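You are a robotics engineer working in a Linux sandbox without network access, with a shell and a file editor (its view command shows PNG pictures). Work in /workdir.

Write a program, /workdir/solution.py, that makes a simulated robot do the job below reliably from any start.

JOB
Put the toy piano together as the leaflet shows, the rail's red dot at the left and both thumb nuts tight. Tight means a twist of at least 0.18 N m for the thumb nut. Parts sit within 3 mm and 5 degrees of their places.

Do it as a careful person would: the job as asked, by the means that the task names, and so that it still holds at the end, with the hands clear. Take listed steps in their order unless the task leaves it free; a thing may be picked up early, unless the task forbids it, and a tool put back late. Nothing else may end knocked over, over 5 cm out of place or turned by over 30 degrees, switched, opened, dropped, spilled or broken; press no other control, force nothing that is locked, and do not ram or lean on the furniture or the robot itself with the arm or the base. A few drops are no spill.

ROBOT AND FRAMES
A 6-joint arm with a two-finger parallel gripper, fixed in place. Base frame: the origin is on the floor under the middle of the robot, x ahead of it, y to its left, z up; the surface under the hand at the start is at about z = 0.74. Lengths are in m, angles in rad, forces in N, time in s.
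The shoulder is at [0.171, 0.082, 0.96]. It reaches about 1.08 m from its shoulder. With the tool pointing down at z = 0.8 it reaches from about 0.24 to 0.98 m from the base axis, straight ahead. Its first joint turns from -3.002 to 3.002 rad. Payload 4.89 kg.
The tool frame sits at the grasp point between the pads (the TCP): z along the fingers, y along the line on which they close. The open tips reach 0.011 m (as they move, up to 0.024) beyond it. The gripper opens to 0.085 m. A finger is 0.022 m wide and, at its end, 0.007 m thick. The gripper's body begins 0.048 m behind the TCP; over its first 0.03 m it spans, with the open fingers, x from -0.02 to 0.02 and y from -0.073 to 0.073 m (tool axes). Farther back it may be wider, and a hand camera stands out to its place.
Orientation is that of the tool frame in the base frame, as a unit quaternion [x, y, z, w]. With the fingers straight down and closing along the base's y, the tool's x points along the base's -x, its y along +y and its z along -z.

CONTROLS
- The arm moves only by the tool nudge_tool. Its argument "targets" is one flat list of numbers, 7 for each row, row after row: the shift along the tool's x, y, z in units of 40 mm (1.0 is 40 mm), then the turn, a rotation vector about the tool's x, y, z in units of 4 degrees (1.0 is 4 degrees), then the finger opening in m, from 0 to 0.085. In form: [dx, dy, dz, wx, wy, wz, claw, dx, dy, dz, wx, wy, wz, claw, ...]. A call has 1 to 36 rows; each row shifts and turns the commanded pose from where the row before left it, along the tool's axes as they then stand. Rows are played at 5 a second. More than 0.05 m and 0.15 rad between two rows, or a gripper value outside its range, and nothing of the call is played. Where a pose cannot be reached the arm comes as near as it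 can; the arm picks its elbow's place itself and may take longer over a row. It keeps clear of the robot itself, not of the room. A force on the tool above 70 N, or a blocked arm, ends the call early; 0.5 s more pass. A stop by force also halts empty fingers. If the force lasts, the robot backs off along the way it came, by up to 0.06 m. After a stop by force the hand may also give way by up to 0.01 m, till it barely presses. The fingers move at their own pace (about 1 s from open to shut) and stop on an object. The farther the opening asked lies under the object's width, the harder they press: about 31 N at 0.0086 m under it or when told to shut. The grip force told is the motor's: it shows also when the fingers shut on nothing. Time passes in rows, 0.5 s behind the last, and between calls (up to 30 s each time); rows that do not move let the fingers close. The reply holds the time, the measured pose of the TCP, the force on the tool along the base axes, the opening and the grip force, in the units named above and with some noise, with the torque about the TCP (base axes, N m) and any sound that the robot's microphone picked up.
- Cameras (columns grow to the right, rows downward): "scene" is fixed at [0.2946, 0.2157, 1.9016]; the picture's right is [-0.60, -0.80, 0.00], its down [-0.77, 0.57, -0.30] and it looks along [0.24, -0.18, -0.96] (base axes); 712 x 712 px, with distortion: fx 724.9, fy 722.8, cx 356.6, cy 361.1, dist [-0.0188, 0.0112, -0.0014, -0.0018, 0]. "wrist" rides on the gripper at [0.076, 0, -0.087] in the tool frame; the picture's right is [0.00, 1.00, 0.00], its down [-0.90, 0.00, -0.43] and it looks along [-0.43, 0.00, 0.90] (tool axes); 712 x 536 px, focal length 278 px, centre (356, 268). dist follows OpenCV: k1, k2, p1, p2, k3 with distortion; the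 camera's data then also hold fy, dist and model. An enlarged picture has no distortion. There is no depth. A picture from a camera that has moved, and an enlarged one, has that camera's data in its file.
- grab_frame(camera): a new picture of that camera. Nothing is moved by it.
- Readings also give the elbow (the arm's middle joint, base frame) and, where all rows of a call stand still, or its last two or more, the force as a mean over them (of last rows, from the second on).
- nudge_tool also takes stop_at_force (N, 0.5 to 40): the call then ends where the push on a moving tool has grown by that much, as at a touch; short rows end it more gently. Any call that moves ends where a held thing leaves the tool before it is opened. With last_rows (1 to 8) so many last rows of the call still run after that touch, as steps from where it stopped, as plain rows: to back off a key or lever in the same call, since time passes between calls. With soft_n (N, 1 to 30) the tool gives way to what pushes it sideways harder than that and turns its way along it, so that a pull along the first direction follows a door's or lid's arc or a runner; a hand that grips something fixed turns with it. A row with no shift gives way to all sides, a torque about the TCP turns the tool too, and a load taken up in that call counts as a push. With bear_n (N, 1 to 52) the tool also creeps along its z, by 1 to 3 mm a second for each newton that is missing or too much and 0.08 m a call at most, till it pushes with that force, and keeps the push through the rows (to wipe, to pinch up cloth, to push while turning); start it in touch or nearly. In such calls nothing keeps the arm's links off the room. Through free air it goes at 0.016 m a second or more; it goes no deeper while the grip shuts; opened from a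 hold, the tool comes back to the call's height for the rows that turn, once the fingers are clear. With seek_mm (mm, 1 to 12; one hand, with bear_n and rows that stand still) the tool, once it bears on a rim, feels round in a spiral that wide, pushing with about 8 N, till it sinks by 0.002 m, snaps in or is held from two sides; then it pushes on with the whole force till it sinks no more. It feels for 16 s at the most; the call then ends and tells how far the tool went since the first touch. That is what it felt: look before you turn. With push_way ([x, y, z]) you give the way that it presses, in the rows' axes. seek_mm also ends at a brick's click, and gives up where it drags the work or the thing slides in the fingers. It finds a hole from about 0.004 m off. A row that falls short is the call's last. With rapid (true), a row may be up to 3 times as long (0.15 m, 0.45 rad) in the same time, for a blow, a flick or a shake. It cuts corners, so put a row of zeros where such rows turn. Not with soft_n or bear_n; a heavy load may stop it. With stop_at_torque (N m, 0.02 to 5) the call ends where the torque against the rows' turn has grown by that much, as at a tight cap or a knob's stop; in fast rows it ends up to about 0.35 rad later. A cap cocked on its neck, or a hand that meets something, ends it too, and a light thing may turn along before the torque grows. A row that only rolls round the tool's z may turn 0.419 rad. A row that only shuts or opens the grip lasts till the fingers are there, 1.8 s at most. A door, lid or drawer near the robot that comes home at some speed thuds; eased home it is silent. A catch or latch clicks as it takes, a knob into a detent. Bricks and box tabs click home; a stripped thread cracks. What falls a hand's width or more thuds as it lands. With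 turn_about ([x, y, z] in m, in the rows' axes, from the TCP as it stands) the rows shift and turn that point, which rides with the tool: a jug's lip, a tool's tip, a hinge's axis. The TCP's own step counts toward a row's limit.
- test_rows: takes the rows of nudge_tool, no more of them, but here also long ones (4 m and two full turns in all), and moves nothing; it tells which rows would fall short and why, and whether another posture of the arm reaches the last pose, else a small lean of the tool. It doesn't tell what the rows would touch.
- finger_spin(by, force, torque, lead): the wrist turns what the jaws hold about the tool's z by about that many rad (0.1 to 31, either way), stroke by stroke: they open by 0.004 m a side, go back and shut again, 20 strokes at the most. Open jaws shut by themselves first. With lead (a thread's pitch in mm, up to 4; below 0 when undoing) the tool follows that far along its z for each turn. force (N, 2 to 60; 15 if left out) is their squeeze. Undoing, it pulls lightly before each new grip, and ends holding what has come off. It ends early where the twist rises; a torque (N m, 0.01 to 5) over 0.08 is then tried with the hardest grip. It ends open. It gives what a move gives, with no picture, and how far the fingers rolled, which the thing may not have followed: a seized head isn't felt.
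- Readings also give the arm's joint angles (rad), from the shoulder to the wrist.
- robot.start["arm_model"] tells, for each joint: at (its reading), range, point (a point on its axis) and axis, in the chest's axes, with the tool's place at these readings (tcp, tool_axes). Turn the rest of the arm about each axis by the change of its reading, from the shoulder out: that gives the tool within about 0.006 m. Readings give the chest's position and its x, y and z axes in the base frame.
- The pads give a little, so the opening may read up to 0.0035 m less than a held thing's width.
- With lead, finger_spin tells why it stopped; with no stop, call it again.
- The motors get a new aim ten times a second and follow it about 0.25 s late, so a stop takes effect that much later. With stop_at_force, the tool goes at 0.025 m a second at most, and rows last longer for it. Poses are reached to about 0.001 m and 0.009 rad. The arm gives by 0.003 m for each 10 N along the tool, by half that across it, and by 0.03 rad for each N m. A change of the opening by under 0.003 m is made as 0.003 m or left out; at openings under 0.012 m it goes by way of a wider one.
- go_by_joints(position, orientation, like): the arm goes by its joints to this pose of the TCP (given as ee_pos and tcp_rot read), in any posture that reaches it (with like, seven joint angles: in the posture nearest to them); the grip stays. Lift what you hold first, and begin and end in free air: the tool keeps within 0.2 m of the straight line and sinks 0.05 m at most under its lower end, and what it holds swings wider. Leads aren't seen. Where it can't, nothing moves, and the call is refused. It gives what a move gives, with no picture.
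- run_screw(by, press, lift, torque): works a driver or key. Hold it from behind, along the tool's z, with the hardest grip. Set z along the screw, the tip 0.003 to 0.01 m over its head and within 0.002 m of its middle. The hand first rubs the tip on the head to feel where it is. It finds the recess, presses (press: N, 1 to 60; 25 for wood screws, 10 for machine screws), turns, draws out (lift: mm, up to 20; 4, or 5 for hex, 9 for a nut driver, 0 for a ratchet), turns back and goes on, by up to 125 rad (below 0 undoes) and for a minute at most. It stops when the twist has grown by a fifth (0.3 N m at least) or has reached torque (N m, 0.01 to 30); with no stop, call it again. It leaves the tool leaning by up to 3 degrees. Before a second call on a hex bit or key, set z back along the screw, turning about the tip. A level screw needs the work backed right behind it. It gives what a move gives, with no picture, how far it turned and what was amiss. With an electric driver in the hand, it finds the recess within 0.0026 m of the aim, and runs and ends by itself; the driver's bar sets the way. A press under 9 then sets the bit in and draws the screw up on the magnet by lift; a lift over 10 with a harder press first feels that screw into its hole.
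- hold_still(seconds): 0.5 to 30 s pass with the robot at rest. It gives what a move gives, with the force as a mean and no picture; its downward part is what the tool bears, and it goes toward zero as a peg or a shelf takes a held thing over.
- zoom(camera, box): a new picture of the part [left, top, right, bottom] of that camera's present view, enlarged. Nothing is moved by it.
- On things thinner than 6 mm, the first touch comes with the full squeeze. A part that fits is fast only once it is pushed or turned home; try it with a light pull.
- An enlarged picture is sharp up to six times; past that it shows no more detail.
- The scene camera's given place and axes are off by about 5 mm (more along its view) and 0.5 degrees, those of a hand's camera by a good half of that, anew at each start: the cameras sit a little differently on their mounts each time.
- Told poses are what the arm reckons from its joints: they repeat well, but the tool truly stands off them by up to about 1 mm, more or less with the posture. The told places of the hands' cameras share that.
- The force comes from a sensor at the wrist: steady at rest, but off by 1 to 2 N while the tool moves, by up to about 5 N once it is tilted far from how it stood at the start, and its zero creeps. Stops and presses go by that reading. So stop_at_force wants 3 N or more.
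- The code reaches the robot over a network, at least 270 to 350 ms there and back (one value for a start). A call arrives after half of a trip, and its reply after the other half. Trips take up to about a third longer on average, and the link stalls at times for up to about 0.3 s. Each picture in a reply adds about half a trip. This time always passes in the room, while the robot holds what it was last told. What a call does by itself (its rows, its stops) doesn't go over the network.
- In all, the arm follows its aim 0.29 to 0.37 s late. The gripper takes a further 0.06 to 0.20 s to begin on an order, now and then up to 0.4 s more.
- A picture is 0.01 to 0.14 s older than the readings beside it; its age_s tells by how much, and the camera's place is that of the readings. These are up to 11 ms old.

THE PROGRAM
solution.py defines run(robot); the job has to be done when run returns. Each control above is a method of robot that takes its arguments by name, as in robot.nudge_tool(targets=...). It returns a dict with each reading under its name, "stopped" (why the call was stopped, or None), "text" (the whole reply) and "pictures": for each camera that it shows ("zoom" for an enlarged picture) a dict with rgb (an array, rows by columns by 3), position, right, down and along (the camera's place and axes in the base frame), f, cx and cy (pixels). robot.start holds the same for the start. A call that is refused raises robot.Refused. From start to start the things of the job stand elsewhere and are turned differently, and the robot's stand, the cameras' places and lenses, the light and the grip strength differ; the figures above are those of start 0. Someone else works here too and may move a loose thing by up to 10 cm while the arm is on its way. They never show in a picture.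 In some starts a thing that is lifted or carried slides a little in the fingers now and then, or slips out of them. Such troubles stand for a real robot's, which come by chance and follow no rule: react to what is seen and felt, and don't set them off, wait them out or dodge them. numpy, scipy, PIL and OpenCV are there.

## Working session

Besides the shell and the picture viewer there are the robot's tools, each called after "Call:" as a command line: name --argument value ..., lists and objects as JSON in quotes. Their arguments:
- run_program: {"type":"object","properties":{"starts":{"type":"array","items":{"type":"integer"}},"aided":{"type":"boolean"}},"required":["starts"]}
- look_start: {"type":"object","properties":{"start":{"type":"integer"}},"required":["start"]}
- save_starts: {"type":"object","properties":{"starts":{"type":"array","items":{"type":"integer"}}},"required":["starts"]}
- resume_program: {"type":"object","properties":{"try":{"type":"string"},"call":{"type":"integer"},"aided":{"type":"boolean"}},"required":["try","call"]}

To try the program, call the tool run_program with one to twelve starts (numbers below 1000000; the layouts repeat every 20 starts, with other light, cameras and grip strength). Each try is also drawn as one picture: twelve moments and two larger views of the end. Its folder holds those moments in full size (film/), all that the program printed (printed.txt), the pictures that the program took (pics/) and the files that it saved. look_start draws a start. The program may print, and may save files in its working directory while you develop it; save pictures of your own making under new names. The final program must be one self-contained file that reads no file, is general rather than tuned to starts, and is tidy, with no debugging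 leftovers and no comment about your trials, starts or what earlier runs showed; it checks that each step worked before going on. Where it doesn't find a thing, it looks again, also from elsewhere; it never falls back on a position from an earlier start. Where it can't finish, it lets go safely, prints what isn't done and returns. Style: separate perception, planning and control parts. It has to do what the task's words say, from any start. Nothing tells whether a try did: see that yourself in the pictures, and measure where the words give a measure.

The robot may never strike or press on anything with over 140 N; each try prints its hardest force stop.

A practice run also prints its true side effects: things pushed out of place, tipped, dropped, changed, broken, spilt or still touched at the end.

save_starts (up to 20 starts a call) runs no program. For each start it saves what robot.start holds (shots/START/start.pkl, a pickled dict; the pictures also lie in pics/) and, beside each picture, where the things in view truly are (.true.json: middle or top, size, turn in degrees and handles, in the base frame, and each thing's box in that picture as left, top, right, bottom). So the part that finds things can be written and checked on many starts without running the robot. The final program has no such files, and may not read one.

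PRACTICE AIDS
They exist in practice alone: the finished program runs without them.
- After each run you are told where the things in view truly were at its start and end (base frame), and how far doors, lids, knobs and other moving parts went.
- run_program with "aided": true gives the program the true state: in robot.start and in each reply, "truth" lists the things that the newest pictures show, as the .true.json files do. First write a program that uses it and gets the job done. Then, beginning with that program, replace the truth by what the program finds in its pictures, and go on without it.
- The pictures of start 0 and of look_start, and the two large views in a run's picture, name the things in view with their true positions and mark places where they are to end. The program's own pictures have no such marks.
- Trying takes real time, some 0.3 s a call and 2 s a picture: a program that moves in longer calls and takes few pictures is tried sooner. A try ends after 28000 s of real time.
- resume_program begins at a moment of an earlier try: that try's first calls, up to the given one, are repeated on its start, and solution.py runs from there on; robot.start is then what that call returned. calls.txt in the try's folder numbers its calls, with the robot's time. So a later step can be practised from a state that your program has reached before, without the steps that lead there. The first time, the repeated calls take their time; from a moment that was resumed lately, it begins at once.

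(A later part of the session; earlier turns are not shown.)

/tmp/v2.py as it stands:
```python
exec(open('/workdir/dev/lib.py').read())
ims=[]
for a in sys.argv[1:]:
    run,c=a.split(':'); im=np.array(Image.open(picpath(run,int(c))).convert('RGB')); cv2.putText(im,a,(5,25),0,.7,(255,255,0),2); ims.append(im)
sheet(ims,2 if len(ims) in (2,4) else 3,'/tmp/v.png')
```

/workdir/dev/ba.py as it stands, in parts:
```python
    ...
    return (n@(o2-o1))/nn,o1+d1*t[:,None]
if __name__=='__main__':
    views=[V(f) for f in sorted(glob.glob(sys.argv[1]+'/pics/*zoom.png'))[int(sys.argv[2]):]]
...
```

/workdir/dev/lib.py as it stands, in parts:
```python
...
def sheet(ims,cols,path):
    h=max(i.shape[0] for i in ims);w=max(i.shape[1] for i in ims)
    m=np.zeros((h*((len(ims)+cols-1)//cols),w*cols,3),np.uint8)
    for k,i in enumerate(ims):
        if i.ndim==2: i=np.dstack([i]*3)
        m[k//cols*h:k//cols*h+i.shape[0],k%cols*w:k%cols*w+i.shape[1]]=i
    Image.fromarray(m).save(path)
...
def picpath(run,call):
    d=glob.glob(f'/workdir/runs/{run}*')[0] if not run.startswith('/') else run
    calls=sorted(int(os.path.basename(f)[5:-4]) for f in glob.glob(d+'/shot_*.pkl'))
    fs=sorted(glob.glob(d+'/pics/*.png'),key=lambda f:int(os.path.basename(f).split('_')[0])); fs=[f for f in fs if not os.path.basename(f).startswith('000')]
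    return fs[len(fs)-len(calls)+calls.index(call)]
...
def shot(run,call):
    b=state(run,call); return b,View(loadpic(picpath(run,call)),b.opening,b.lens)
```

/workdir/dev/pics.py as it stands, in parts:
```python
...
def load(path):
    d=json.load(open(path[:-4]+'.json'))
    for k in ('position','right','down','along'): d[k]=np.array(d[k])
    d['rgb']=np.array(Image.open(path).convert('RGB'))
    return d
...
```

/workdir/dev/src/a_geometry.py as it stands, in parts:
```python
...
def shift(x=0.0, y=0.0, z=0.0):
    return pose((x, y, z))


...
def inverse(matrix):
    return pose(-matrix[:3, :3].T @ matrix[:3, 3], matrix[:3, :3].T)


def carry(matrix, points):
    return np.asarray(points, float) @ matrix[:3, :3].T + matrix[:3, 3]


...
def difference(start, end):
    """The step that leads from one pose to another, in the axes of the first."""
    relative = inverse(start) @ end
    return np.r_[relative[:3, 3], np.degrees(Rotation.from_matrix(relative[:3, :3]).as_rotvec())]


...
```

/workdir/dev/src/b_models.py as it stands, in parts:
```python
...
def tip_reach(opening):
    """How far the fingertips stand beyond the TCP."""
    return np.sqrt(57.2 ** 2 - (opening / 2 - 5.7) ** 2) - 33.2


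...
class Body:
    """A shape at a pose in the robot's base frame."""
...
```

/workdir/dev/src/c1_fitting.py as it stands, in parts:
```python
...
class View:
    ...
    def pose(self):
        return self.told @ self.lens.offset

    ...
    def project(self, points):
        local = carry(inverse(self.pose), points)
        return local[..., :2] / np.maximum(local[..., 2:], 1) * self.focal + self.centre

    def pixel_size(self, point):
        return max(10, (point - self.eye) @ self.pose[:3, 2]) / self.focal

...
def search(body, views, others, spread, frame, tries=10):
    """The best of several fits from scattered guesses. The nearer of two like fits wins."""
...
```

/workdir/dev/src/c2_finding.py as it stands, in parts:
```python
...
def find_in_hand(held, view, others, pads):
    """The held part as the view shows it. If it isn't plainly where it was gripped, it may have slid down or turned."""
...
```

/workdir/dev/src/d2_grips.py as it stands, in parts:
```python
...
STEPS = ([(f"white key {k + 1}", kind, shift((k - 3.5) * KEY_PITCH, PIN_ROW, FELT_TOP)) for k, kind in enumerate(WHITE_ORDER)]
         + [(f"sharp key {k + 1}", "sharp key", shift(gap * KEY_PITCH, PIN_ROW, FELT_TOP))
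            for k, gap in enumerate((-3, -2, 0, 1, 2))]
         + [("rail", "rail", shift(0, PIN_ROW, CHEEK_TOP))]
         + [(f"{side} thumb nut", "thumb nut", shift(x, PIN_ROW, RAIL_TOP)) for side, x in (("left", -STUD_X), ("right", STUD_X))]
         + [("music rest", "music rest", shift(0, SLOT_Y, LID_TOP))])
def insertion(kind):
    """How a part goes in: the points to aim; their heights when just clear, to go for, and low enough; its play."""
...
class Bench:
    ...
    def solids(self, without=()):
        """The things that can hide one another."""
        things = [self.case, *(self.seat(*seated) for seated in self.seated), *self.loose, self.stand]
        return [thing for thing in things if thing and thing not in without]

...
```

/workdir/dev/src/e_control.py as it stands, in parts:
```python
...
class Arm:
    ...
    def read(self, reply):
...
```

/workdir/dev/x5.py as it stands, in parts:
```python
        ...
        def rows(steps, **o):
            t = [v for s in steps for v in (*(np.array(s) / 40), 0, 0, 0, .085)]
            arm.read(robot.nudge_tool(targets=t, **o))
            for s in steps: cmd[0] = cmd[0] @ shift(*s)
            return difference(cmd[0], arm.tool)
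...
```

```bash
cd /workdir && for d in runs/023* runs/022*; do echo $d; grep -E "== |  low|verify|push|check" $d/notes.txt | grep -v drop | sed -E 's/^[0-9]+ +//' | awk '{printf "%s\n", substr($0,1,110)}' | grep -B1 -A3 -E "verify \[(1[6-9]|2)" | head -12; done | head -120
```

```text
runs/023_start220
low True 2 True [-0.4 -0.1 13.5 -0.4 -0.1 13.2] [-2.1 0.6 1.1] [-0.10 -0.12 0.02]
verify [16.5 13.0]
low True 1 True [0.4 -0.3 12.0 0.2 -0.3 12.6] [0.1 0.6 0.2] [-0.10 0.01 0.01]
verify [12.0 12.5]
check 0.98 [0.1 0.1 -0.1 0.8 0.7 0.0]
runs/023_start221
low True 1 True [-0.8 0.1 13.1 -0.9 0.1 13.0] [-0.5 0.5 0.6] [0.05 0.01 0.00]
verify [16.9 13.0]
low True 5 True [-0.1 -0.3 13.5 -0.0 -0.3 13.5] [-1.1 0.9 0.5] [0.00 -0.03 0.01]
verify [16.3 13.4]
low False 7 True [0.2 -0.2 13.2 -0.4 -0.2 13.4] [-0.8 0.8 0.9] [-0.07 -0.08 0.02]
verify [16.5 13.5]
low True 5 False [0.3 -0.4 14.0 0.2 -0.4 14.2] [0.00 0.00 0.50] [0.04 -0.04 0.01]
verify [17.6 14.0]
low True 2 False [0.2 -0.5 14.6 0.2 -0.5 14.6] [0.00 -0.50 0.20] [-0.04 0.02 -0.01]
push True [14.5 14.5] [-4.7 1.9 5.1]
verify [15.4 14.6]
runs/023_start223
runs/023_start224
low True 1 True [0.0 -0.1 13.2 -0.1 -0.1 13.2] [-1.0 1.6 2.5] [-0.16 -0.08 0.00]
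verify [16.0 13.3]
low True 4 True [0.0 0.1 12.9 -0.2 0.1 12.6] [0.2 0.2 0.8] [-0.02 0.04 0.00]
verify [13.2 13.0]
check 0.98 [0.05 0.00 -0.23 0.27 -0.06 -0.00]
runs/023_start226
low True 2 True [-0.7 0.1 13.5 -0.6 0.1 13.1] [-1.4 1.2 1.0] [-0.14 -0.09 -0.01]
verify [16.5 12.9]
low True 4 True [0.2 -0.2 12.4 0.4 -0.2 12.6] [-0.2 0.8 0.1] [-0.10 -0.03 0.02]
verify [12.8 13.1]
check 0.98 [0.04 -0.03 0.27 0.28 0.37 0.48]
runs/023_start229
low False 7 False [-0.2 -0.2 14.5 -0.1 -0.2 14.3] [-0.9 -0.2 0.5] [0.04 -0.16 0.01]
verify [18.8 14.5]
low True 2 False [0.1 -0.2 14.0 0.4 -0.2 14.1] [-0.6 0.6 0.2] [-0.10 -0.09 0.01]
verify [18.2 14.3]
low True 2 False [0.6 -0.3 14.4 0.8 -0.3 14.6] [-0.8 -0.7 0.6] [0.11 -0.10 0.00]
push True [14.2 14.5] [-3.6 0.0 5.3]
verify [17.3 15.3]
low True 5 False [0.1 -0.2 15.9 -0.4 -0.2 16.3] [-1.3 -0.4 0.6] [0.06 -0.14 -0.02]
low True 6 False [-0.0 1.0 16.3 -0.4 1.0 16.4] [-1.4 0.0 0.8] [0.01 -0.18 -0.01]
low True 1 False [0.1 -0.9 17.4 -0.2 -0.9 17.6] [-0.9 -0.6 1.0] [0.06 -0.12 -0.01]
runs/023_start231
runs/023_start233
low True 4 False [0.2 -0.5 13.9 -0.1 -0.5 13.7] [-0.1 -0.1 0.6] [0.03 0.00 0.02]
verify [16.4 13.6]
low True 1 True [-0.1 -0.7 14.4 0.2 -0.7 14.3] [-1.6 1.2 2.7] [-0.07 -0.09 0.01]
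verify [15.8 14.0]
low True 5 True [0.2 -0.1 13.1 0.2 -0.1 13.2] [-2.3 1.5 0.6] [-0.06 -0.03 -0.03]
--
low True 3 True [0.4 -0.1 14.3 0.1 -0.1 13.7] [-1.6 1.1 2.8] [-0.05 -0.10 0.01]
verify [16.8 13.5]
low True 1 True [-0.1 -0.2 13.8 -0.2 -0.2 13.7] [-0.9 0.7 2.7] [-0.09 -0.03 -0.02]
verify [15.8 13.3]
low True 3 True [0.9 0.1 13.3 0.5 0.1 12.8] [-0.10 0.30 0.10] [-0.03 0.01 0.00]
runs/023_start234
runs/023_start237
low True 4 True [0.1 -0.4 12.6 -0.3 -0.4 12.9] [-1.0 0.9 1.3] [-0.04 -0.03 0.03]
verify [16.8 13.1]
low True 1 True [-0.1 -0.2 13.0 0.1 -0.2 13.1] [-0.7 0.7 1.3] [-0.05 -0.05 0.00]
verify [16.4 13.0]
low True 2 True [0.0 -0.1 13.4 0.3 -0.1 13.4] [-1.4 1.4 1.2] [-0.07 -0.04 0.02]
verify [16.8 13.9]
low False 7 True [0.3 -0.3 13.2 0.3 -0.3 13.0] [-2.0 1.6 1.1] [0.06 -0.03 0.00]
verify [13.3 13.1]
check 0.93 [0.2 -0.2 1.1 -0.2 1.1 -0.1]
runs/022_start135
low True 6 True [0.1 0.1 18.3 0.1 0.2 18.3] [0.7 1.2 -1.4] [-0.08 0.09 -0.07]
verify [18.1 17.9]
check 0.88 [-0.6 -0.5 1.0 0.6 0.4 -0.1]
== left thumb nut
low False 7 False [-0.2 -0.0 6.6] [0.30 -0.40 0.40] [0.03 0.05 0.03]
runs/022_start205
low False 7 True [-0.8 -0.1 19.3 -0.8 -0.2 18.2] [-2.6 1.6 0.8] [-0.38 -0.29 -0.24]
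verify [19.2 18.6]
check 0.91 [0.8 -0.5 0.7 0.0 -0.1 0.1]
== left thumb nut
low True 1 False [-0.3 -0.3 5.8] [-0.5 0.1 0.8] [0.03 -0.05 0.02]
runs/022_start207
low True 6 True [-0.1 -0.2 18.8 -0.1 0.1 18.7] [-0.4 -0.3 2.3] [-0.25 0.21 -0.01]
verify [18.3 18.7]
check 0.90 [0.6 -0.4 0.7 0.1 -0.3 0.1]
== left thumb nut
low False 7 False [-0.6 -0.8 6.0] [0.7 -0.4 0.4] [0.11 0.07 -0.02]
runs/022_start213
low False 7 True [-0.2 0.5 17.3 -0.2 0.0 18.2] [1.2 0.0 -0.8] [-0.06 0.12 0.06]
verify [17.7 18.2]
check 0.97 [-0.0 -0.6 1.5 0.3 -0.3 -0.2]
== left thumb nut
low False 7 False [-0.7 0.1 6.7] [0.0 0.1 0.7] [0.02 0.00 0.00]
runs/022_start216
low True 3 True [0.3 0.2 17.9 0.3 0.1 17.9] [-1.6 0.5 -0.9] [-0.05 -0.08 -0.10]
verify [18.3 18.5]
check 0.91 [0.4 -0.8 1.4 1.3 -0.4 0.2]
== left thumb nut
low True 6 False [0.0 -0.1 6.1] [0.0 0.8 0.7] [-0.10 0.03 0.03]
```

```bash
cd /workdir && cat > /tmp/t17.py <<'E'
exec(open('/workdir/dev/lib.py').read())
import re
out=[]
names={n:(k,p) for n,k,p in STEPS}
for d in sorted(glob.glob('/workdir/runs/023*')+glob.glob('/workdir/runs/022*'))[int(sys.argv[1])::2]:
    run=os.path.basename(d); step_=None
    if not os.path.exists(d+'/notes.txt'): continue
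    for l in open(d+'/notes.txt'):
        m=re.match(r'\d+ == (.*)',l)
        if m: step_=m.group(1)
        m=re.match(r'(\d+)   verify \[(.*)\]',l)
        if m and step_ in names and 'key' in step_:
            h=np.array(m.group(2).split(),float); c=int(m.group(1))
            try: b,v=shot(run,c)
            except Exception as e: print('skip',run,c); continue
            kind,place=names[step_]
            held=Body(b.load.kind,v.tool@b.load.pose); pads=v.tool@shift(z=tip_reach(b.width)-3)
            f=find_in_hand(held,v,b.solids(),pads); frame=pose(f.middle,b.case.pose[:3,:3])
            p=search(b.piano,[v],[f,*b.loose],(1.2,1.2,.3,.02,.02,.3),frame,2)
            holes=insertion(kind)[0]; r=carry(inverse(p.pose@place)@f.pose,holes)-holes
            print(run[4:],step_[0]+step_[-1],c,r.round(1).ravel(),'case moved',difference(b.case.pose@place,p.pose@place)[:3].round(1),flush=True)
E
(python3 /tmp/t17.py 0 > /tmp/o0.txt & python3 /tmp/t17.py 1 > /tmp/o1.txt; wait); cat /tmp/o0.txt /tmp/o1.txt | sort -s -k1,1
```

```text
start220 w1 61 [ 0.  -0.3 15.5  0.2 -0.3 13.6] case moved [ 0.1  0.  -0. ]
start220 w2 77 [-0.4  0.4 16.5 -0.6  0.5 13. ] case moved [-0.1 -0.1 -0. ]
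start220 w2 82 [ 0.4 -0.4 12.1  0.2 -0.4 12.5] case moved [-0.1 -0.2 -0. ]
start220 w3 103 [ 0.  -0.3 12.9 -0.1 -0.3 12.7] case moved [ 0.  -0.2 -0. ]
start221 w1 62 [-0.4  0.2 16.9 -1.   0.3 13. ] case moved [-0.1 -0.   0. ]
start221 w1 71 [-0.3 -0.2 16.3 -0.1 -0.1 13.4] case moved [0.  0.1 0. ]
start221 w1 82 [-0.2  0.2 16.5 -0.7  0.3 13.5] case moved [0.  0.1 0. ]
start221 w1 91 [ 0.6  0.2 17.6  0.2  0.3 14. ] case moved [ 0.3  0.  -0. ]
start221 w1 98 [-0.1 -0.1 15.4 -0.5 -0.1 14.6] case moved [ 0.1  0.1 -0. ]
start221 w2 125 [-0.3 -0.3 13.4  0.  -0.3 13.2] case moved [-0.  -0.1  0. ]
start223 w1 135 [-0.1  0.3 15.7  0.1  0.3 12.9] case moved [ 0.1  0.1 -0. ]
start223 w1 141 [ 0.2 -0.2 13.8 -0.2 -0.2 13.5] case moved [ 0.   0.1 -0.1]
start223 w2 156 [-0.   0.4 12.6  0.1  0.4 12.2] case moved [ 0.2  0.1 -0. ]
start223 w3 177 [ 0.2 -0.  13.3 -0.1 -0.  12.5] case moved [-0.1 -0.2 -0. ]
start224 w1 67 [-0.1  0.5 15.5  0.   0.5 13.2] case moved [-0.  -0.3 -0.1]
start224 w2 82 [-0.1  0.5 16.  -0.3  0.5 13.3] case moved [0.1 0.  0. ]
start224 w2 90 [-0.2  0.1 13.2 -0.4  0.1 13. ] case moved [-0.1  0.1  0. ]
start226 w1 67 [-0.3 -0.2 13.5 -0.  -0.2 12.9] case moved [ 0.1 -0.  -0. ]
start226 w2 83 [-0.8  0.6 16.5 -0.6  0.7 12.9] case moved [ 0. -0. -0.]
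start226 w2 91 [ 0.1 -0.2 12.8  0.4 -0.2 13.1] case moved [-0.1  0.   0. ]
start226 w3 110 [ 0.1 -0.6 12.4 -0.2 -0.6 12.6] case moved [ 0.  0. -0.]
start226 w4 131 [ 0.1 -0.  11.7  0.4 -0.  12. ] case moved [ 0.  -0.1 -0. ]
start229 w1 113 [-0.   0.5 18.8  0.3  0.6 14.5] case moved [ 0.2 -0.2 -0. ]
start229 w1 119 [ 0.2 -0.  18.2  0.2  0.  14.3] case moved [0. 0. 0.]
start229 w1 126 [ 0.6 -0.3 17.3  0.4 -0.3 15.3] case moved [ 0.1 -0.  -0. ]
start231 w1 97 [-0.7  0.1 14.7 -1.2  0.1 13.1] case moved [ 0.6 -0.6 -0. ]
start231 w2 112 [-0.1 -0.1 15.9 -0.2 -0.  12.6] case moved [-0.1 -0.1  0. ]
start231 w2 118 [ 0.2  0.  12.7  0.1  0.  12.2] case moved [0.  0.1 0. ]
start231 w3 135 [ 0.1 -0.1 12.4  0.3 -0.1 12.4] case moved [ 0.1 -0.  -0. ]
start233 w1 63 [ 0.2 -0.  15.6  0.   0.  13.4] case moved [ 0.6 -0.1  0. ]
start233 w1 71 [ 0.6 -0.2 16.4  0.  -0.2 13.6] case moved [-0.  -0.1 -0. ]
start233 w1 76 [-0.2 -0.1 15.8  0.1 -0.1 14. ] case moved [ 0. -0.  0.]
start233 w1 85 [ 0.1 -0.1 13.1 -0.  -0.1 13.2] case moved [ 0. -0. -0.]
start233 w2 100 [ 0.   0.  15.7 -0.1  0.  13.5] case moved [-0.1 -0.1 -0. ]
start233 w2 106 [ 0.1  0.1 15.7 -0.2  0.1 13.2] case moved [ 0. -0. -0.]
start233 w2 111 [ 0.2  0.3 14.   0.2  0.3 12.7] case moved [ 0.  0. -0.]
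start233 w3 127 [ 0.1  0.4 15.5  0.2  0.4 14.2] case moved [ 0.  -0.1  0. ]
start233 w4 144 [ 0.5  0.4 16.8  0.1  0.5 13.5] case moved [0.  0.1 0. ]
start233 w4 149 [-0.1  0.2 15.8 -0.2  0.2 13.3] case moved [-0.1  0.   0. ]
start233 w4 156 [ 0.6 -0.  12.6  0.5 -0.  12.3] case moved [-0.1 -0.3 -0. ]
start233 w5 173 [ 0.4  0.4 15.   0.6  0.4 14.2] case moved [-0.2 -0.1  0. ]
start234 w1 94 [-0.6  0.3 12.9 -0.6  0.3 12.5] case moved [ 0.7 -0.4 -0.1]
start234 w2 112 [-0.6 -0.1 12.8 -0.6 -0.1 12.7] case moved [ 0.  -0.1  0. ]
start234 w3 133 [ 0.5  0.1 12.3  0.7  0.1 12.5] case moved [ 0.1  0.  -0. ]
start234 w4 149 [ 0.4  0.1 11.9  0.4  0.1 12.3] case moved [ 0.1 -0.1 -0. ]
start234 w5 170 [ 0.4 -0.1 11.7  0.  -0.1 12.2] case moved [0. 0. 0.]
start234 w6 192 [ 0.2  0.5 13.1  0.3  0.5 12.7] case moved [ 0.1 -0.2 -0. ]
start237 w1 67 [-0.1 -0.  13.6 -0.5 -0.  13.2] case moved [0.1 0.1 0. ]
start237 w2 85 [ 0.1  0.1 16.8 -0.3  0.1 13.1] case moved [-0.2  0.   0. ]
start237 w2 90 [-0.1 -0.  16.4  0.1  0.  13. ] case moved [-0.1 -0.   0. ]
start237 w2 96 [ 0.4  0.2 16.8  0.4  0.3 13.9] case moved [-0.   0.1  0. ]
start237 w2 107 [ 0.3 -0.1 13.3  0.3 -0.1 13.1] case moved [-0.2  0.   0. ]
start237 w3 125 [ 0.3 -0.1 13.3  0.  -0.1 12.8] case moved [0. 0. 0.]
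start237 w4 145 [ 0.4 -0.8 13.2  0.5 -0.8 12.9] case moved [-0.1 -0.   0. ]
```

```bash
cd /workdir && cat > /tmp/drops.py <<'E'
exec(open('/workdir/dev/lib.py').read())
import re
def drops():
    out=[]
    for d in sorted(glob.glob('/workdir/runs/023*')):
        run=os.path.basename(d); calls=sorted(int(os.path.basename(f)[5:-4]) for f in glob.glob(d+'/shot_*.pkl'))
        for l in open(d+'/notes.txt'):
            m=re.match(r'\d+ DROP (.*) \| (\d+) (\d+) \| \[(.*)\]',l)
            if m: out.append((run,m.group(1),[c for c in calls if int(m.group(2))<c<=int(m.group(3))],np.array(m.group(4).split(),float)))
    return out
if __name__=='__main__':
    D=drops(); print(len(D)); ims=[]
    for i,(run,kind,cs,sc) in enumerate(D):
        b,v=shot(run,cs[len(cs)//2]); u=v.project(carry(b.case.pose,sc*(1,1,0)+(0,0,20))).astype(int); r=int(105/v.pixel_size(carry(b.case.pose,sc*(1,1,0))))
        im=cv2.resize(cv2.getRectSubPix(v.rgb,(2*r,2*r),(float(u[0]),float(u[1]))),(250,250),interpolation=cv2.INTER_AREA)
        cv2.putText(im,f'{i} {run[-3:]} {kind[:5]}',(3,15),0,.5,(255,255,0),1); ims.append(im)
    sheet(ims[:24],6,'/tmp/v.png'); sheet(ims[24:],6,'/tmp/v1.png')
E
python3 /tmp/drops.py
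```

```text
47
```

View /tmp/v.png

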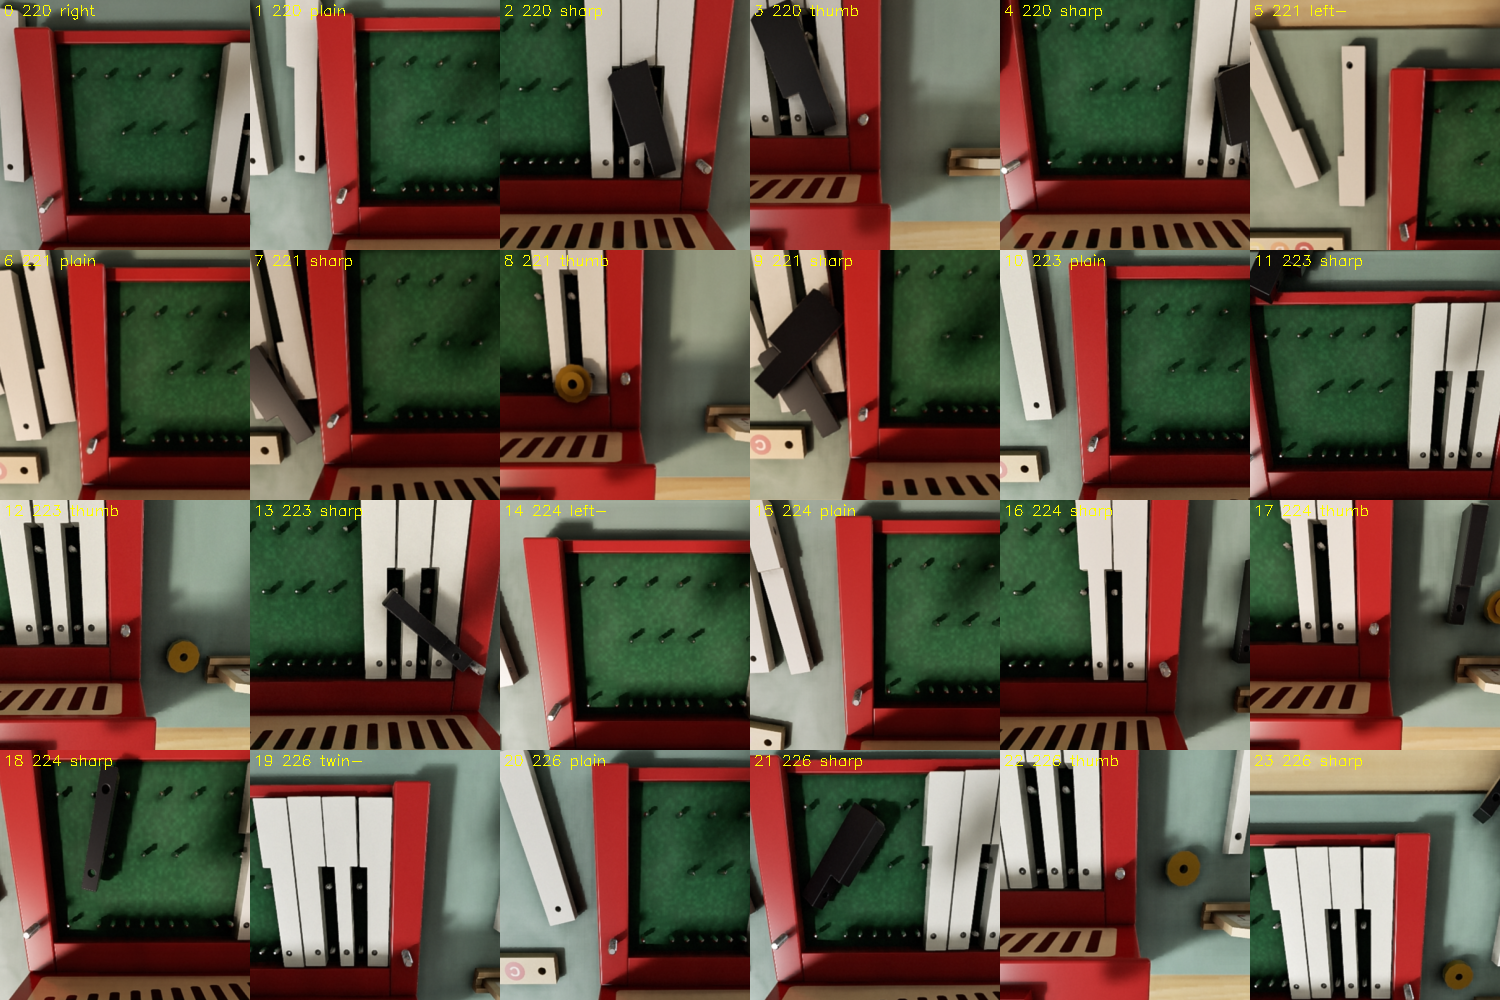

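View /tmp/v1.png

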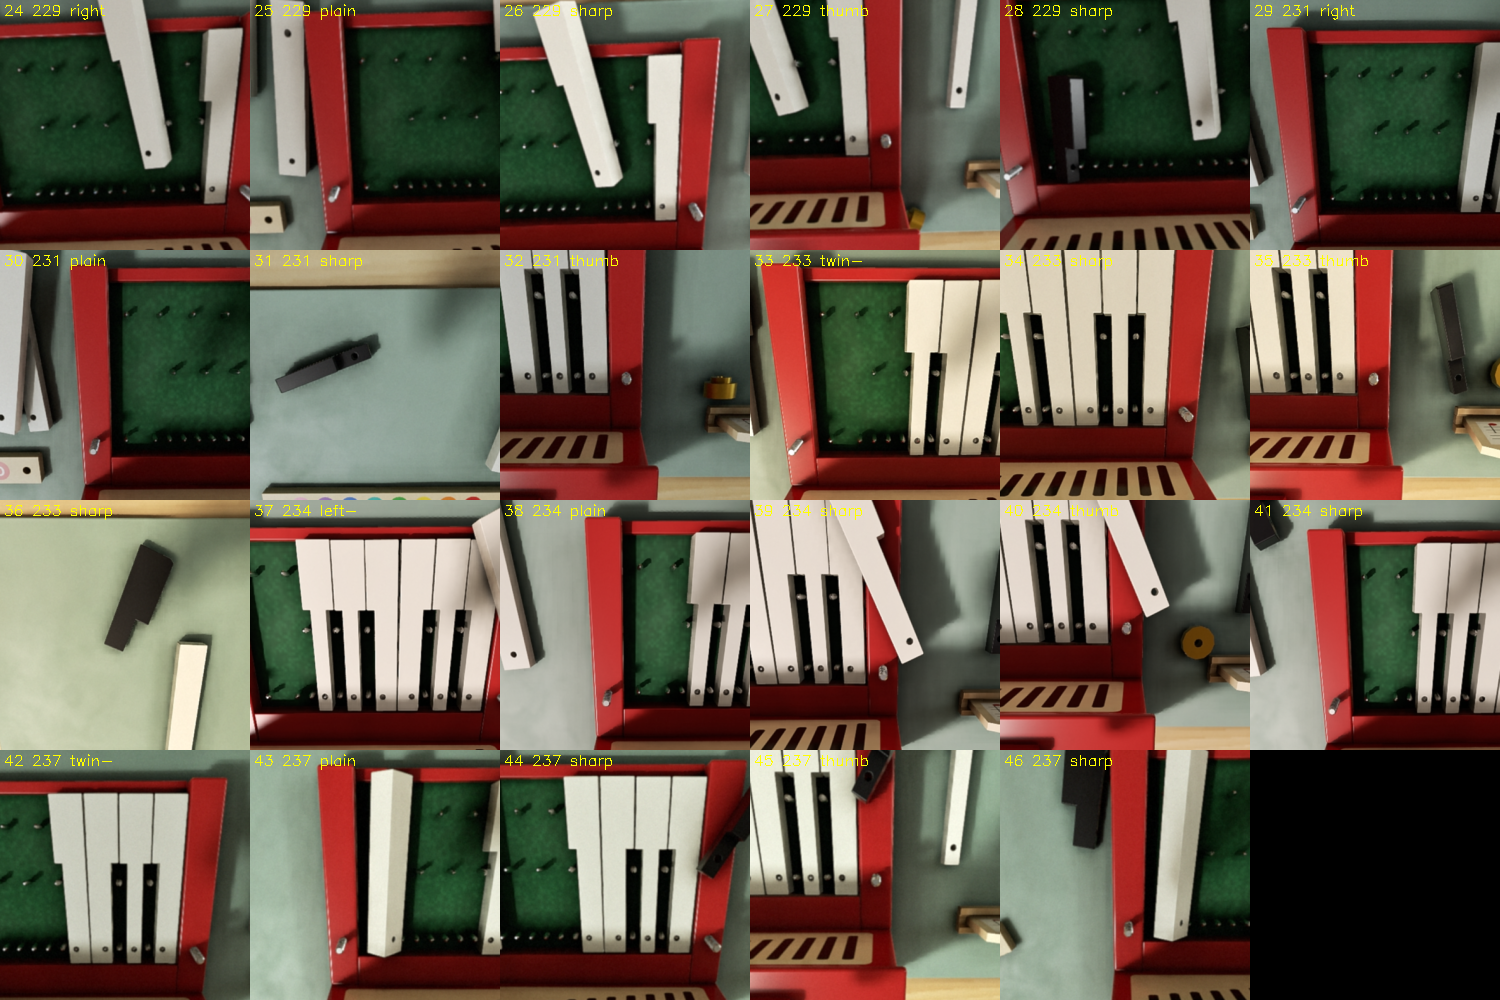

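```bash
cd /workdir && sed -n '/== white key 1/,/^194 /p' runs/023_start223/notes.txt | grep -v "STOP stopped in row.*asked" | cut -c1-170 | head -50; python3 /tmp/v2.py 023_start223:57 023_start223:62 023_start223:112 023_start223:114 2>&1 | tail -1; ls runs/023_start223/shot_* | sed 's/.*shot_//;s/.pkl//' | sort -n | tr '\n' ' '
```

```text
49 == white key 1
51 seen right-notched key 1.00 [0.5 0.0 -0.5 -0.2 -0.0 -0.1] None 18.00
53   still 0.93 [0.17 0.02 -0.13 -0.02 -0.00 -0.02]
56 take [-0.5 -0.0 -0.7 0.0 -0.0 -0.0] 0.20 [0.00 0.00 0.20]
58    STOP stopped in row 5: the held thing left the tool; the commanded pose is now the measured one
58 SETBACK the part slipped out of the fingers
65 piano 0.77 [-0.02 0.08 -0.00 -0.00 -0.00 0.02]
71 found 1 of 1 right 0.86 [-203.0 -77.0 10.0] [-1.0 -0.1 -0.0]
71 found 0 of 1
95 found 1 of 1 right 0.81 [-204.0 -77.0 10.0] [-1.0 -0.1 -0.0]
95 found 1 of 1 sharp 0.81 [277.0 -249.0 5.0] [0.0 -0.0 1.0]
101 found 1 of 1 right 0.85 [-204.0 -77.0 10.0] [-1.0 -0.1 -0.0]
103 seen right-notched key 0.98 [0.7 -0.2 -0.2 -0.1 -0.0 -0.1] None 18.00
105   still 0.93 [0.15 0.29 0.04 0.13 -0.04 0.02]
107 take [0.2 0.0 -0.7 0.0 0.0 0.0] 0.20 [0.2 0.1 1.0]
108    STOP stopped in row 4: the held thing left the tool; the commanded pose is now the measured one
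108 SETBACK the part slipped out of the fingers
115 piano 0.78 [-0.06 -0.14 0.04 -0.00 -0.00 -0.00]
121 found 1 of 1 right 0.95 [219.0 -66.0 9.0] [0.0 -0.0 1.0]
123 seen right-notched key 0.96 [0.09 0.22 0.06 0.03 -0.02 0.01] None 18.00
125   still 0.93 [0.08 0.07 0.07 0.12 -0.03 0.01]
127 take [-0.26 -0.00 -0.14 0.00 -0.05 -0.00] 0.20 [0.7 0.1 0.7]
130   held 0.97 [-0.09 -0.20 -0.41 -0.24 -0.02 0.18] [0.4 -0.7 0.8]
130   case 0.65 0.10 [0.10 -0.11 -0.00 0.00 -0.00 0.00]
134   low True 3 True [-0.0 0.0 13.4 0.4 0.0 13.3] [0.0 0.2 1.1] [-0.06 0.08 -0.01]
135   held 0.97 [-0.0 -0.0 -0.2 0.1 -1.8 0.0] [0.0 0.2 1.1]
135   verify [15.7 12.9]
137   held 0.95 [0.00 0.00 -0.01 0.00 0.02 0.00] [0.4 -0.4 -1.0]
137   case 0.67 0.09 [0.04 0.04 0.00 0.00 -0.00 0.00]
140   low True 2 True [0.6 -0.0 13.1 -0.1 -0.0 13.1] [0.1 -0.3 0.6] [0.04 0.03 0.00]
141   held 0.97 [0.04 -0.00 -0.00 0.00 -0.09 0.01] [0.1 -0.3 0.6]
141   verify [13.7 13.4]
144   check 0.98 [0.3 -0.0 -0.0 0.6 0.8 -0.4]
144 == white key 2
146 seen twin-notched key 0.99 [0.42 0.09 -0.10 -0.03 -0.01 0.05] None 18.00
148   still 0.93 [-0.00 -0.14 -0.19 -0.05 -0.03 -0.06]
150 take [-0.17 -0.00 -0.48 -0.00 -0.07 0.00] 0.20 [0.5 -0.7 -0.1]
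153   held 0.92 [0.21 -0.03 0.02 -0.01 -0.11 0.01] [0.5 -0.3 0.8]
153   case 0.68 0.14 [-0.5 -0.1 -0.1 -0.0 -0.0 -0.0]
155   low True 1 True [-0.0 0.3 12.6 -0.1 0.3 12.3] [1.0 -0.6 0.7] [0.08 0.16 -0.01]
156   held 0.95 [0.09 -0.03 -0.01 -0.01 -0.08 0.00] [1.0 -0.6 0.7]
156   verify [12.6 12.2]
159   check 0.98 [0.02 -0.00 -0.16 0.16 0.31 0.00]
159 == white key 3
161 seen left-notched key 0.99 [0.34 0.43 0.19 0.08 -0.02 -0.07] None 18.00
163   still 0.92 [0.04 -0.35 -0.16 0.05 -0.04 0.05]
165 take [-0.20 0.00 -0.04 0.00 0.18 0.00] 0.20 [1.0 -0.2 0.5]
168   held 0.97 [0.7 -0.2 0.1 0.5 0.5 0.1] [0.8 -0.4 0.6]
168   case 0.67 0.17 [0.16 0.06 0.00 0.00 -0.00 0.01]
176   low False 7 True [0.2 0.4 13.2 -0.1 0.4 12.8] [0.9 -0.4 0.5] [-0.06 0.08 -0.03]
ValueError: 57 is not in list
4 6 8 10 12 14 16 18 20 22 24 26 28 30 32 34 36 45 47 49 51 53 61 63 65 67 69 71 73 75 77 79 81 83 85 87 89 91 93 95 97 99 101 103 105 111 113 115 117 119 121 123 125 130 135 137 141 144 146 148 153 156 159 161 163 168 177 180 182 184 189 194 197 199 201 203 205 207 209 211 213 215 217 219 221 223 225 227 229 231 234 236 238 240 242 244 246 248 250 252 254 256 258 260 262 264 266 268 271 273 275 277 279 281 283 285 287 289 291 293 295 297 299 301 303 305 308 310 312 314 316 318 320 322 324 326 328 330 332 334 336 338 340 342 345 347 349 351 353 355 357 359 361 363 365 367 369 371 373 375 377 379 381 383 389 391 398 400 402 404 406 408 410 417 419 421 423 425 427 429 436 438 440 442 444 446 450 458 460 462 464 466 
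```

```bash
cd /workdir && sed -n '/== white key 4/,/^268 /p' runs/023_start223/notes.txt | cut -c1-170 | head -30; python3 /tmp/v2.py 023_start223:184 023_start223:189 023_start223:194 023_start223:199
```

```text
180 == white key 4
182 seen right-notched key 0.85 [-0.01 0.44 0.18 0.01 0.01 0.02] [0.0 1.0 0.0] 18.00
184   still 0.77 [-0.01 -0.22 -0.22 -0.06 -0.01 -0.02]
186 take [-0.43 0.00 0.50 0.00 0.16 -0.00] -0.10 [0.1 0.5 2.5]
189   held 0.75 [0.05 -0.01 0.00 -0.02 0.03 -0.00] [1.0 -4.4 -3.4]
191    STOP stopped in row 8: the force on the tool changed by as much as was asked; the commanded pose now lies on the row's line, as far along as the tool got
191   down True [0.16 0.04 0.07 0.11 -0.06 0.27] [0.5 -4.5 -2.8]
194   lies right-notched key 0.72 [1.1 0.0 0.3 0.1 -0.0 0.0]
194 SETBACK there is no right-notched key that can be taken
201 piano 0.75 [0.10 0.01 0.07 -0.00 0.00 0.00]
225 found 1 of 1 right 0.76 [-54.0 -202.0 51.0] [0.0 1.0 -0.0]
231 found 1 of 1 right 0.76 [-54.0 -202.0 51.0] [0.0 1.0 -0.0]
231 SETBACK there is no right-notched key that can be taken
238 piano 0.75 [0.08 0.07 0.09 -0.00 0.00 -0.00]
262 found 1 of 1 right 0.73 [-54.0 -202.0 51.0] [0.0 1.0 -0.0]
268 found 1 of 1 right 0.72 [-54.0 -202.0 51.0] [0.0 1.0 -0.0]
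```

View /tmp/v.png

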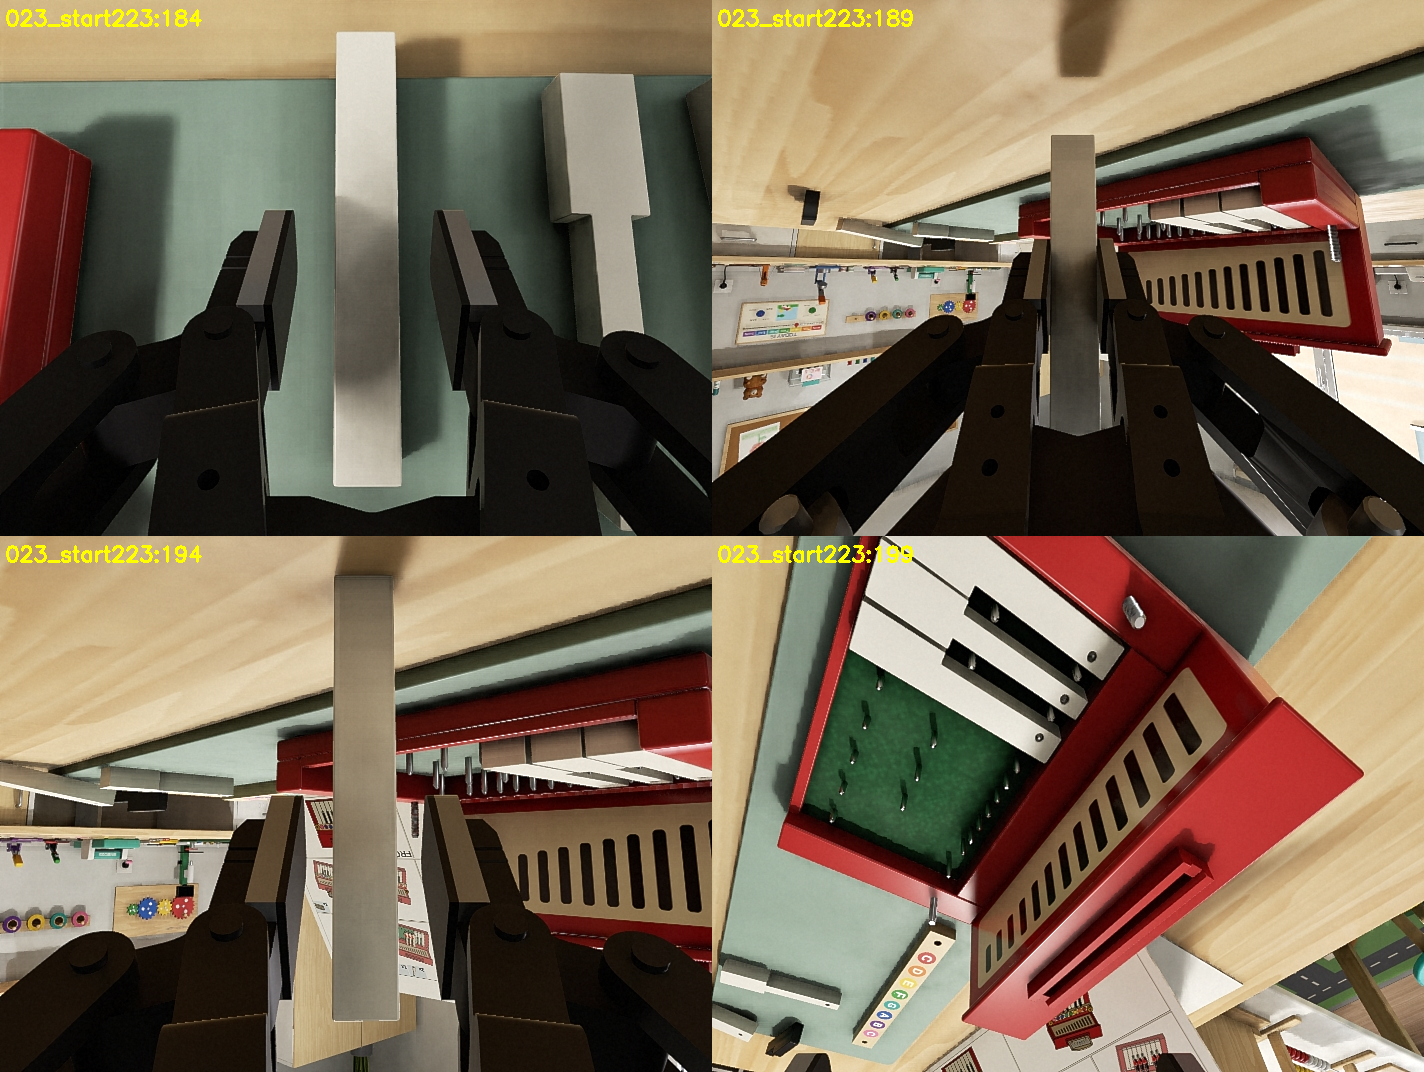

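```bash
cd /workdir && cat > /tmp/t18.py <<'E'
import glob,re,os,numpy as np
for d in sorted(glob.glob('/workdir/runs/020*')+glob.glob('/workdir/runs/021*')+glob.glob('/workdir/runs/019*')):
    step=None;rows={}
    for l in open(d+'/notes.txt'):
        m=re.match(r'\d+ == (.*)',l)
        if m: step=m.group(1)
        m=re.match(r'\d+   low \w+ \d+ \w+ \[(.*?)\]',l)
        if m and step and 'sharp' in step: rows.setdefault(step[-1],[]).append(np.array(m.group(1).split(),float))
    for s,r in rows.items():
        if len(r)>1: print(os.path.basename(d)[-3:],'S'+s,' '.join(f'({(a[0]+a[3])/2:.1f},{a[1]:.1f}|{max(a[2],a[5]):.1f})' for a in r[:13]))
E
python3 /tmp/t18.py; grep -E "== sharp|  low|verify|  case|held" runs/021_start0/notes.txt | sed -n '/== sharp key 1/,$p' | cut -c1-120 | head -30
```

```text
202 S2 (0.2,0.4|16.9) (-0.1,0.3|17.0) (-0.2,0.0|11.5)
205 S3 (-0.3,-0.7|14.8) (0.1,0.3|17.0) (0.1,0.3|14.2) (-0.1,0.2|13.8) (-0.5,-0.5|11.7)
205 S4 (-0.3,-0.6|15.4) (0.3,-0.9|14.9) (0.1,-0.8|11.2)
205 S5 (0.1,-0.2|16.2) (0.1,-0.4|15.7) (0.2,-0.6|15.9) (0.8,0.5|18.0) (-0.6,-0.1|17.7) (0.1,0.4|18.3) (-0.2,-0.2|17.8) (0.5,-0.0|17.9) (1.3,0.4|18.7) (-0.8,0.2|17.6) (-0.3,0.7|18.0) (-0.3,-0.9|11.7)
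207 S1 (0.3,0.4|17.7) (-0.5,0.3|17.8) (-0.6,0.4|18.0) (0.1,-0.4|17.9) (-1.0,-0.5|11.8)
207 S2 (0.1,0.2|17.7) (0.3,0.3|17.5) (0.2,0.1|17.8) (0.7,0.3|17.7) (-0.7,-0.1|16.9) (-0.5,0.3|17.0) (-0.3,-0.7|17.0) (-0.6,-0.6|12.0)
207 S3 (0.1,-0.1|17.7) (0.3,-0.0|17.4) (-0.2,-0.3|16.8) (0.2,0.1|16.9) (-0.6,-0.4|16.6) (0.1,0.9|17.1) (0.1,0.0|16.6) (0.1,-0.2|16.7) (0.9,-0.0|16.8) (-0.9,0.0|16.3) (-0.1,0.5|16.8) (-0.2,-1.0|16.3) (0.2,-0.3|11.0)
207 S5 (-0.2,-0.6|16.0) (0.2,-0.6|15.7) (-0.4,-0.4|12.0)
213 S4 (-0.1,-0.3|15.1) (-0.2,-0.6|11.6)
213 S5 (-0.8,0.4|16.8) (0.3,-0.3|14.4) (0.1,0.2|11.7)
216 S4 (0.1,0.6|18.2) (-0.2,0.2|18.3) (-0.3,0.1|18.3) (0.7,-0.6|17.7) (-1.1,-0.7|17.6) (0.1,0.7|17.9) (-0.1,-0.4|17.7) (-0.2,0.2|17.6) (0.9,0.1|16.8) (-0.8,-0.3|14.0) (-0.1,0.8|17.4) (-0.1,-1.2|16.3) (-0.3,-0.3|17.4)Traceback (most recent call last):
  File "/tmp/t18.py", line 4, in <module>
    for l in open(d+'/notes.txt'):
             ~~~~^^^^^^^^^^^^^^^^
FileNotFoundError: [Errno 2] No such file or directory: '/workdir/runs/021_start0/notes.txt'
grep: runs/021_start0/notes.txt: No such file or directory
```

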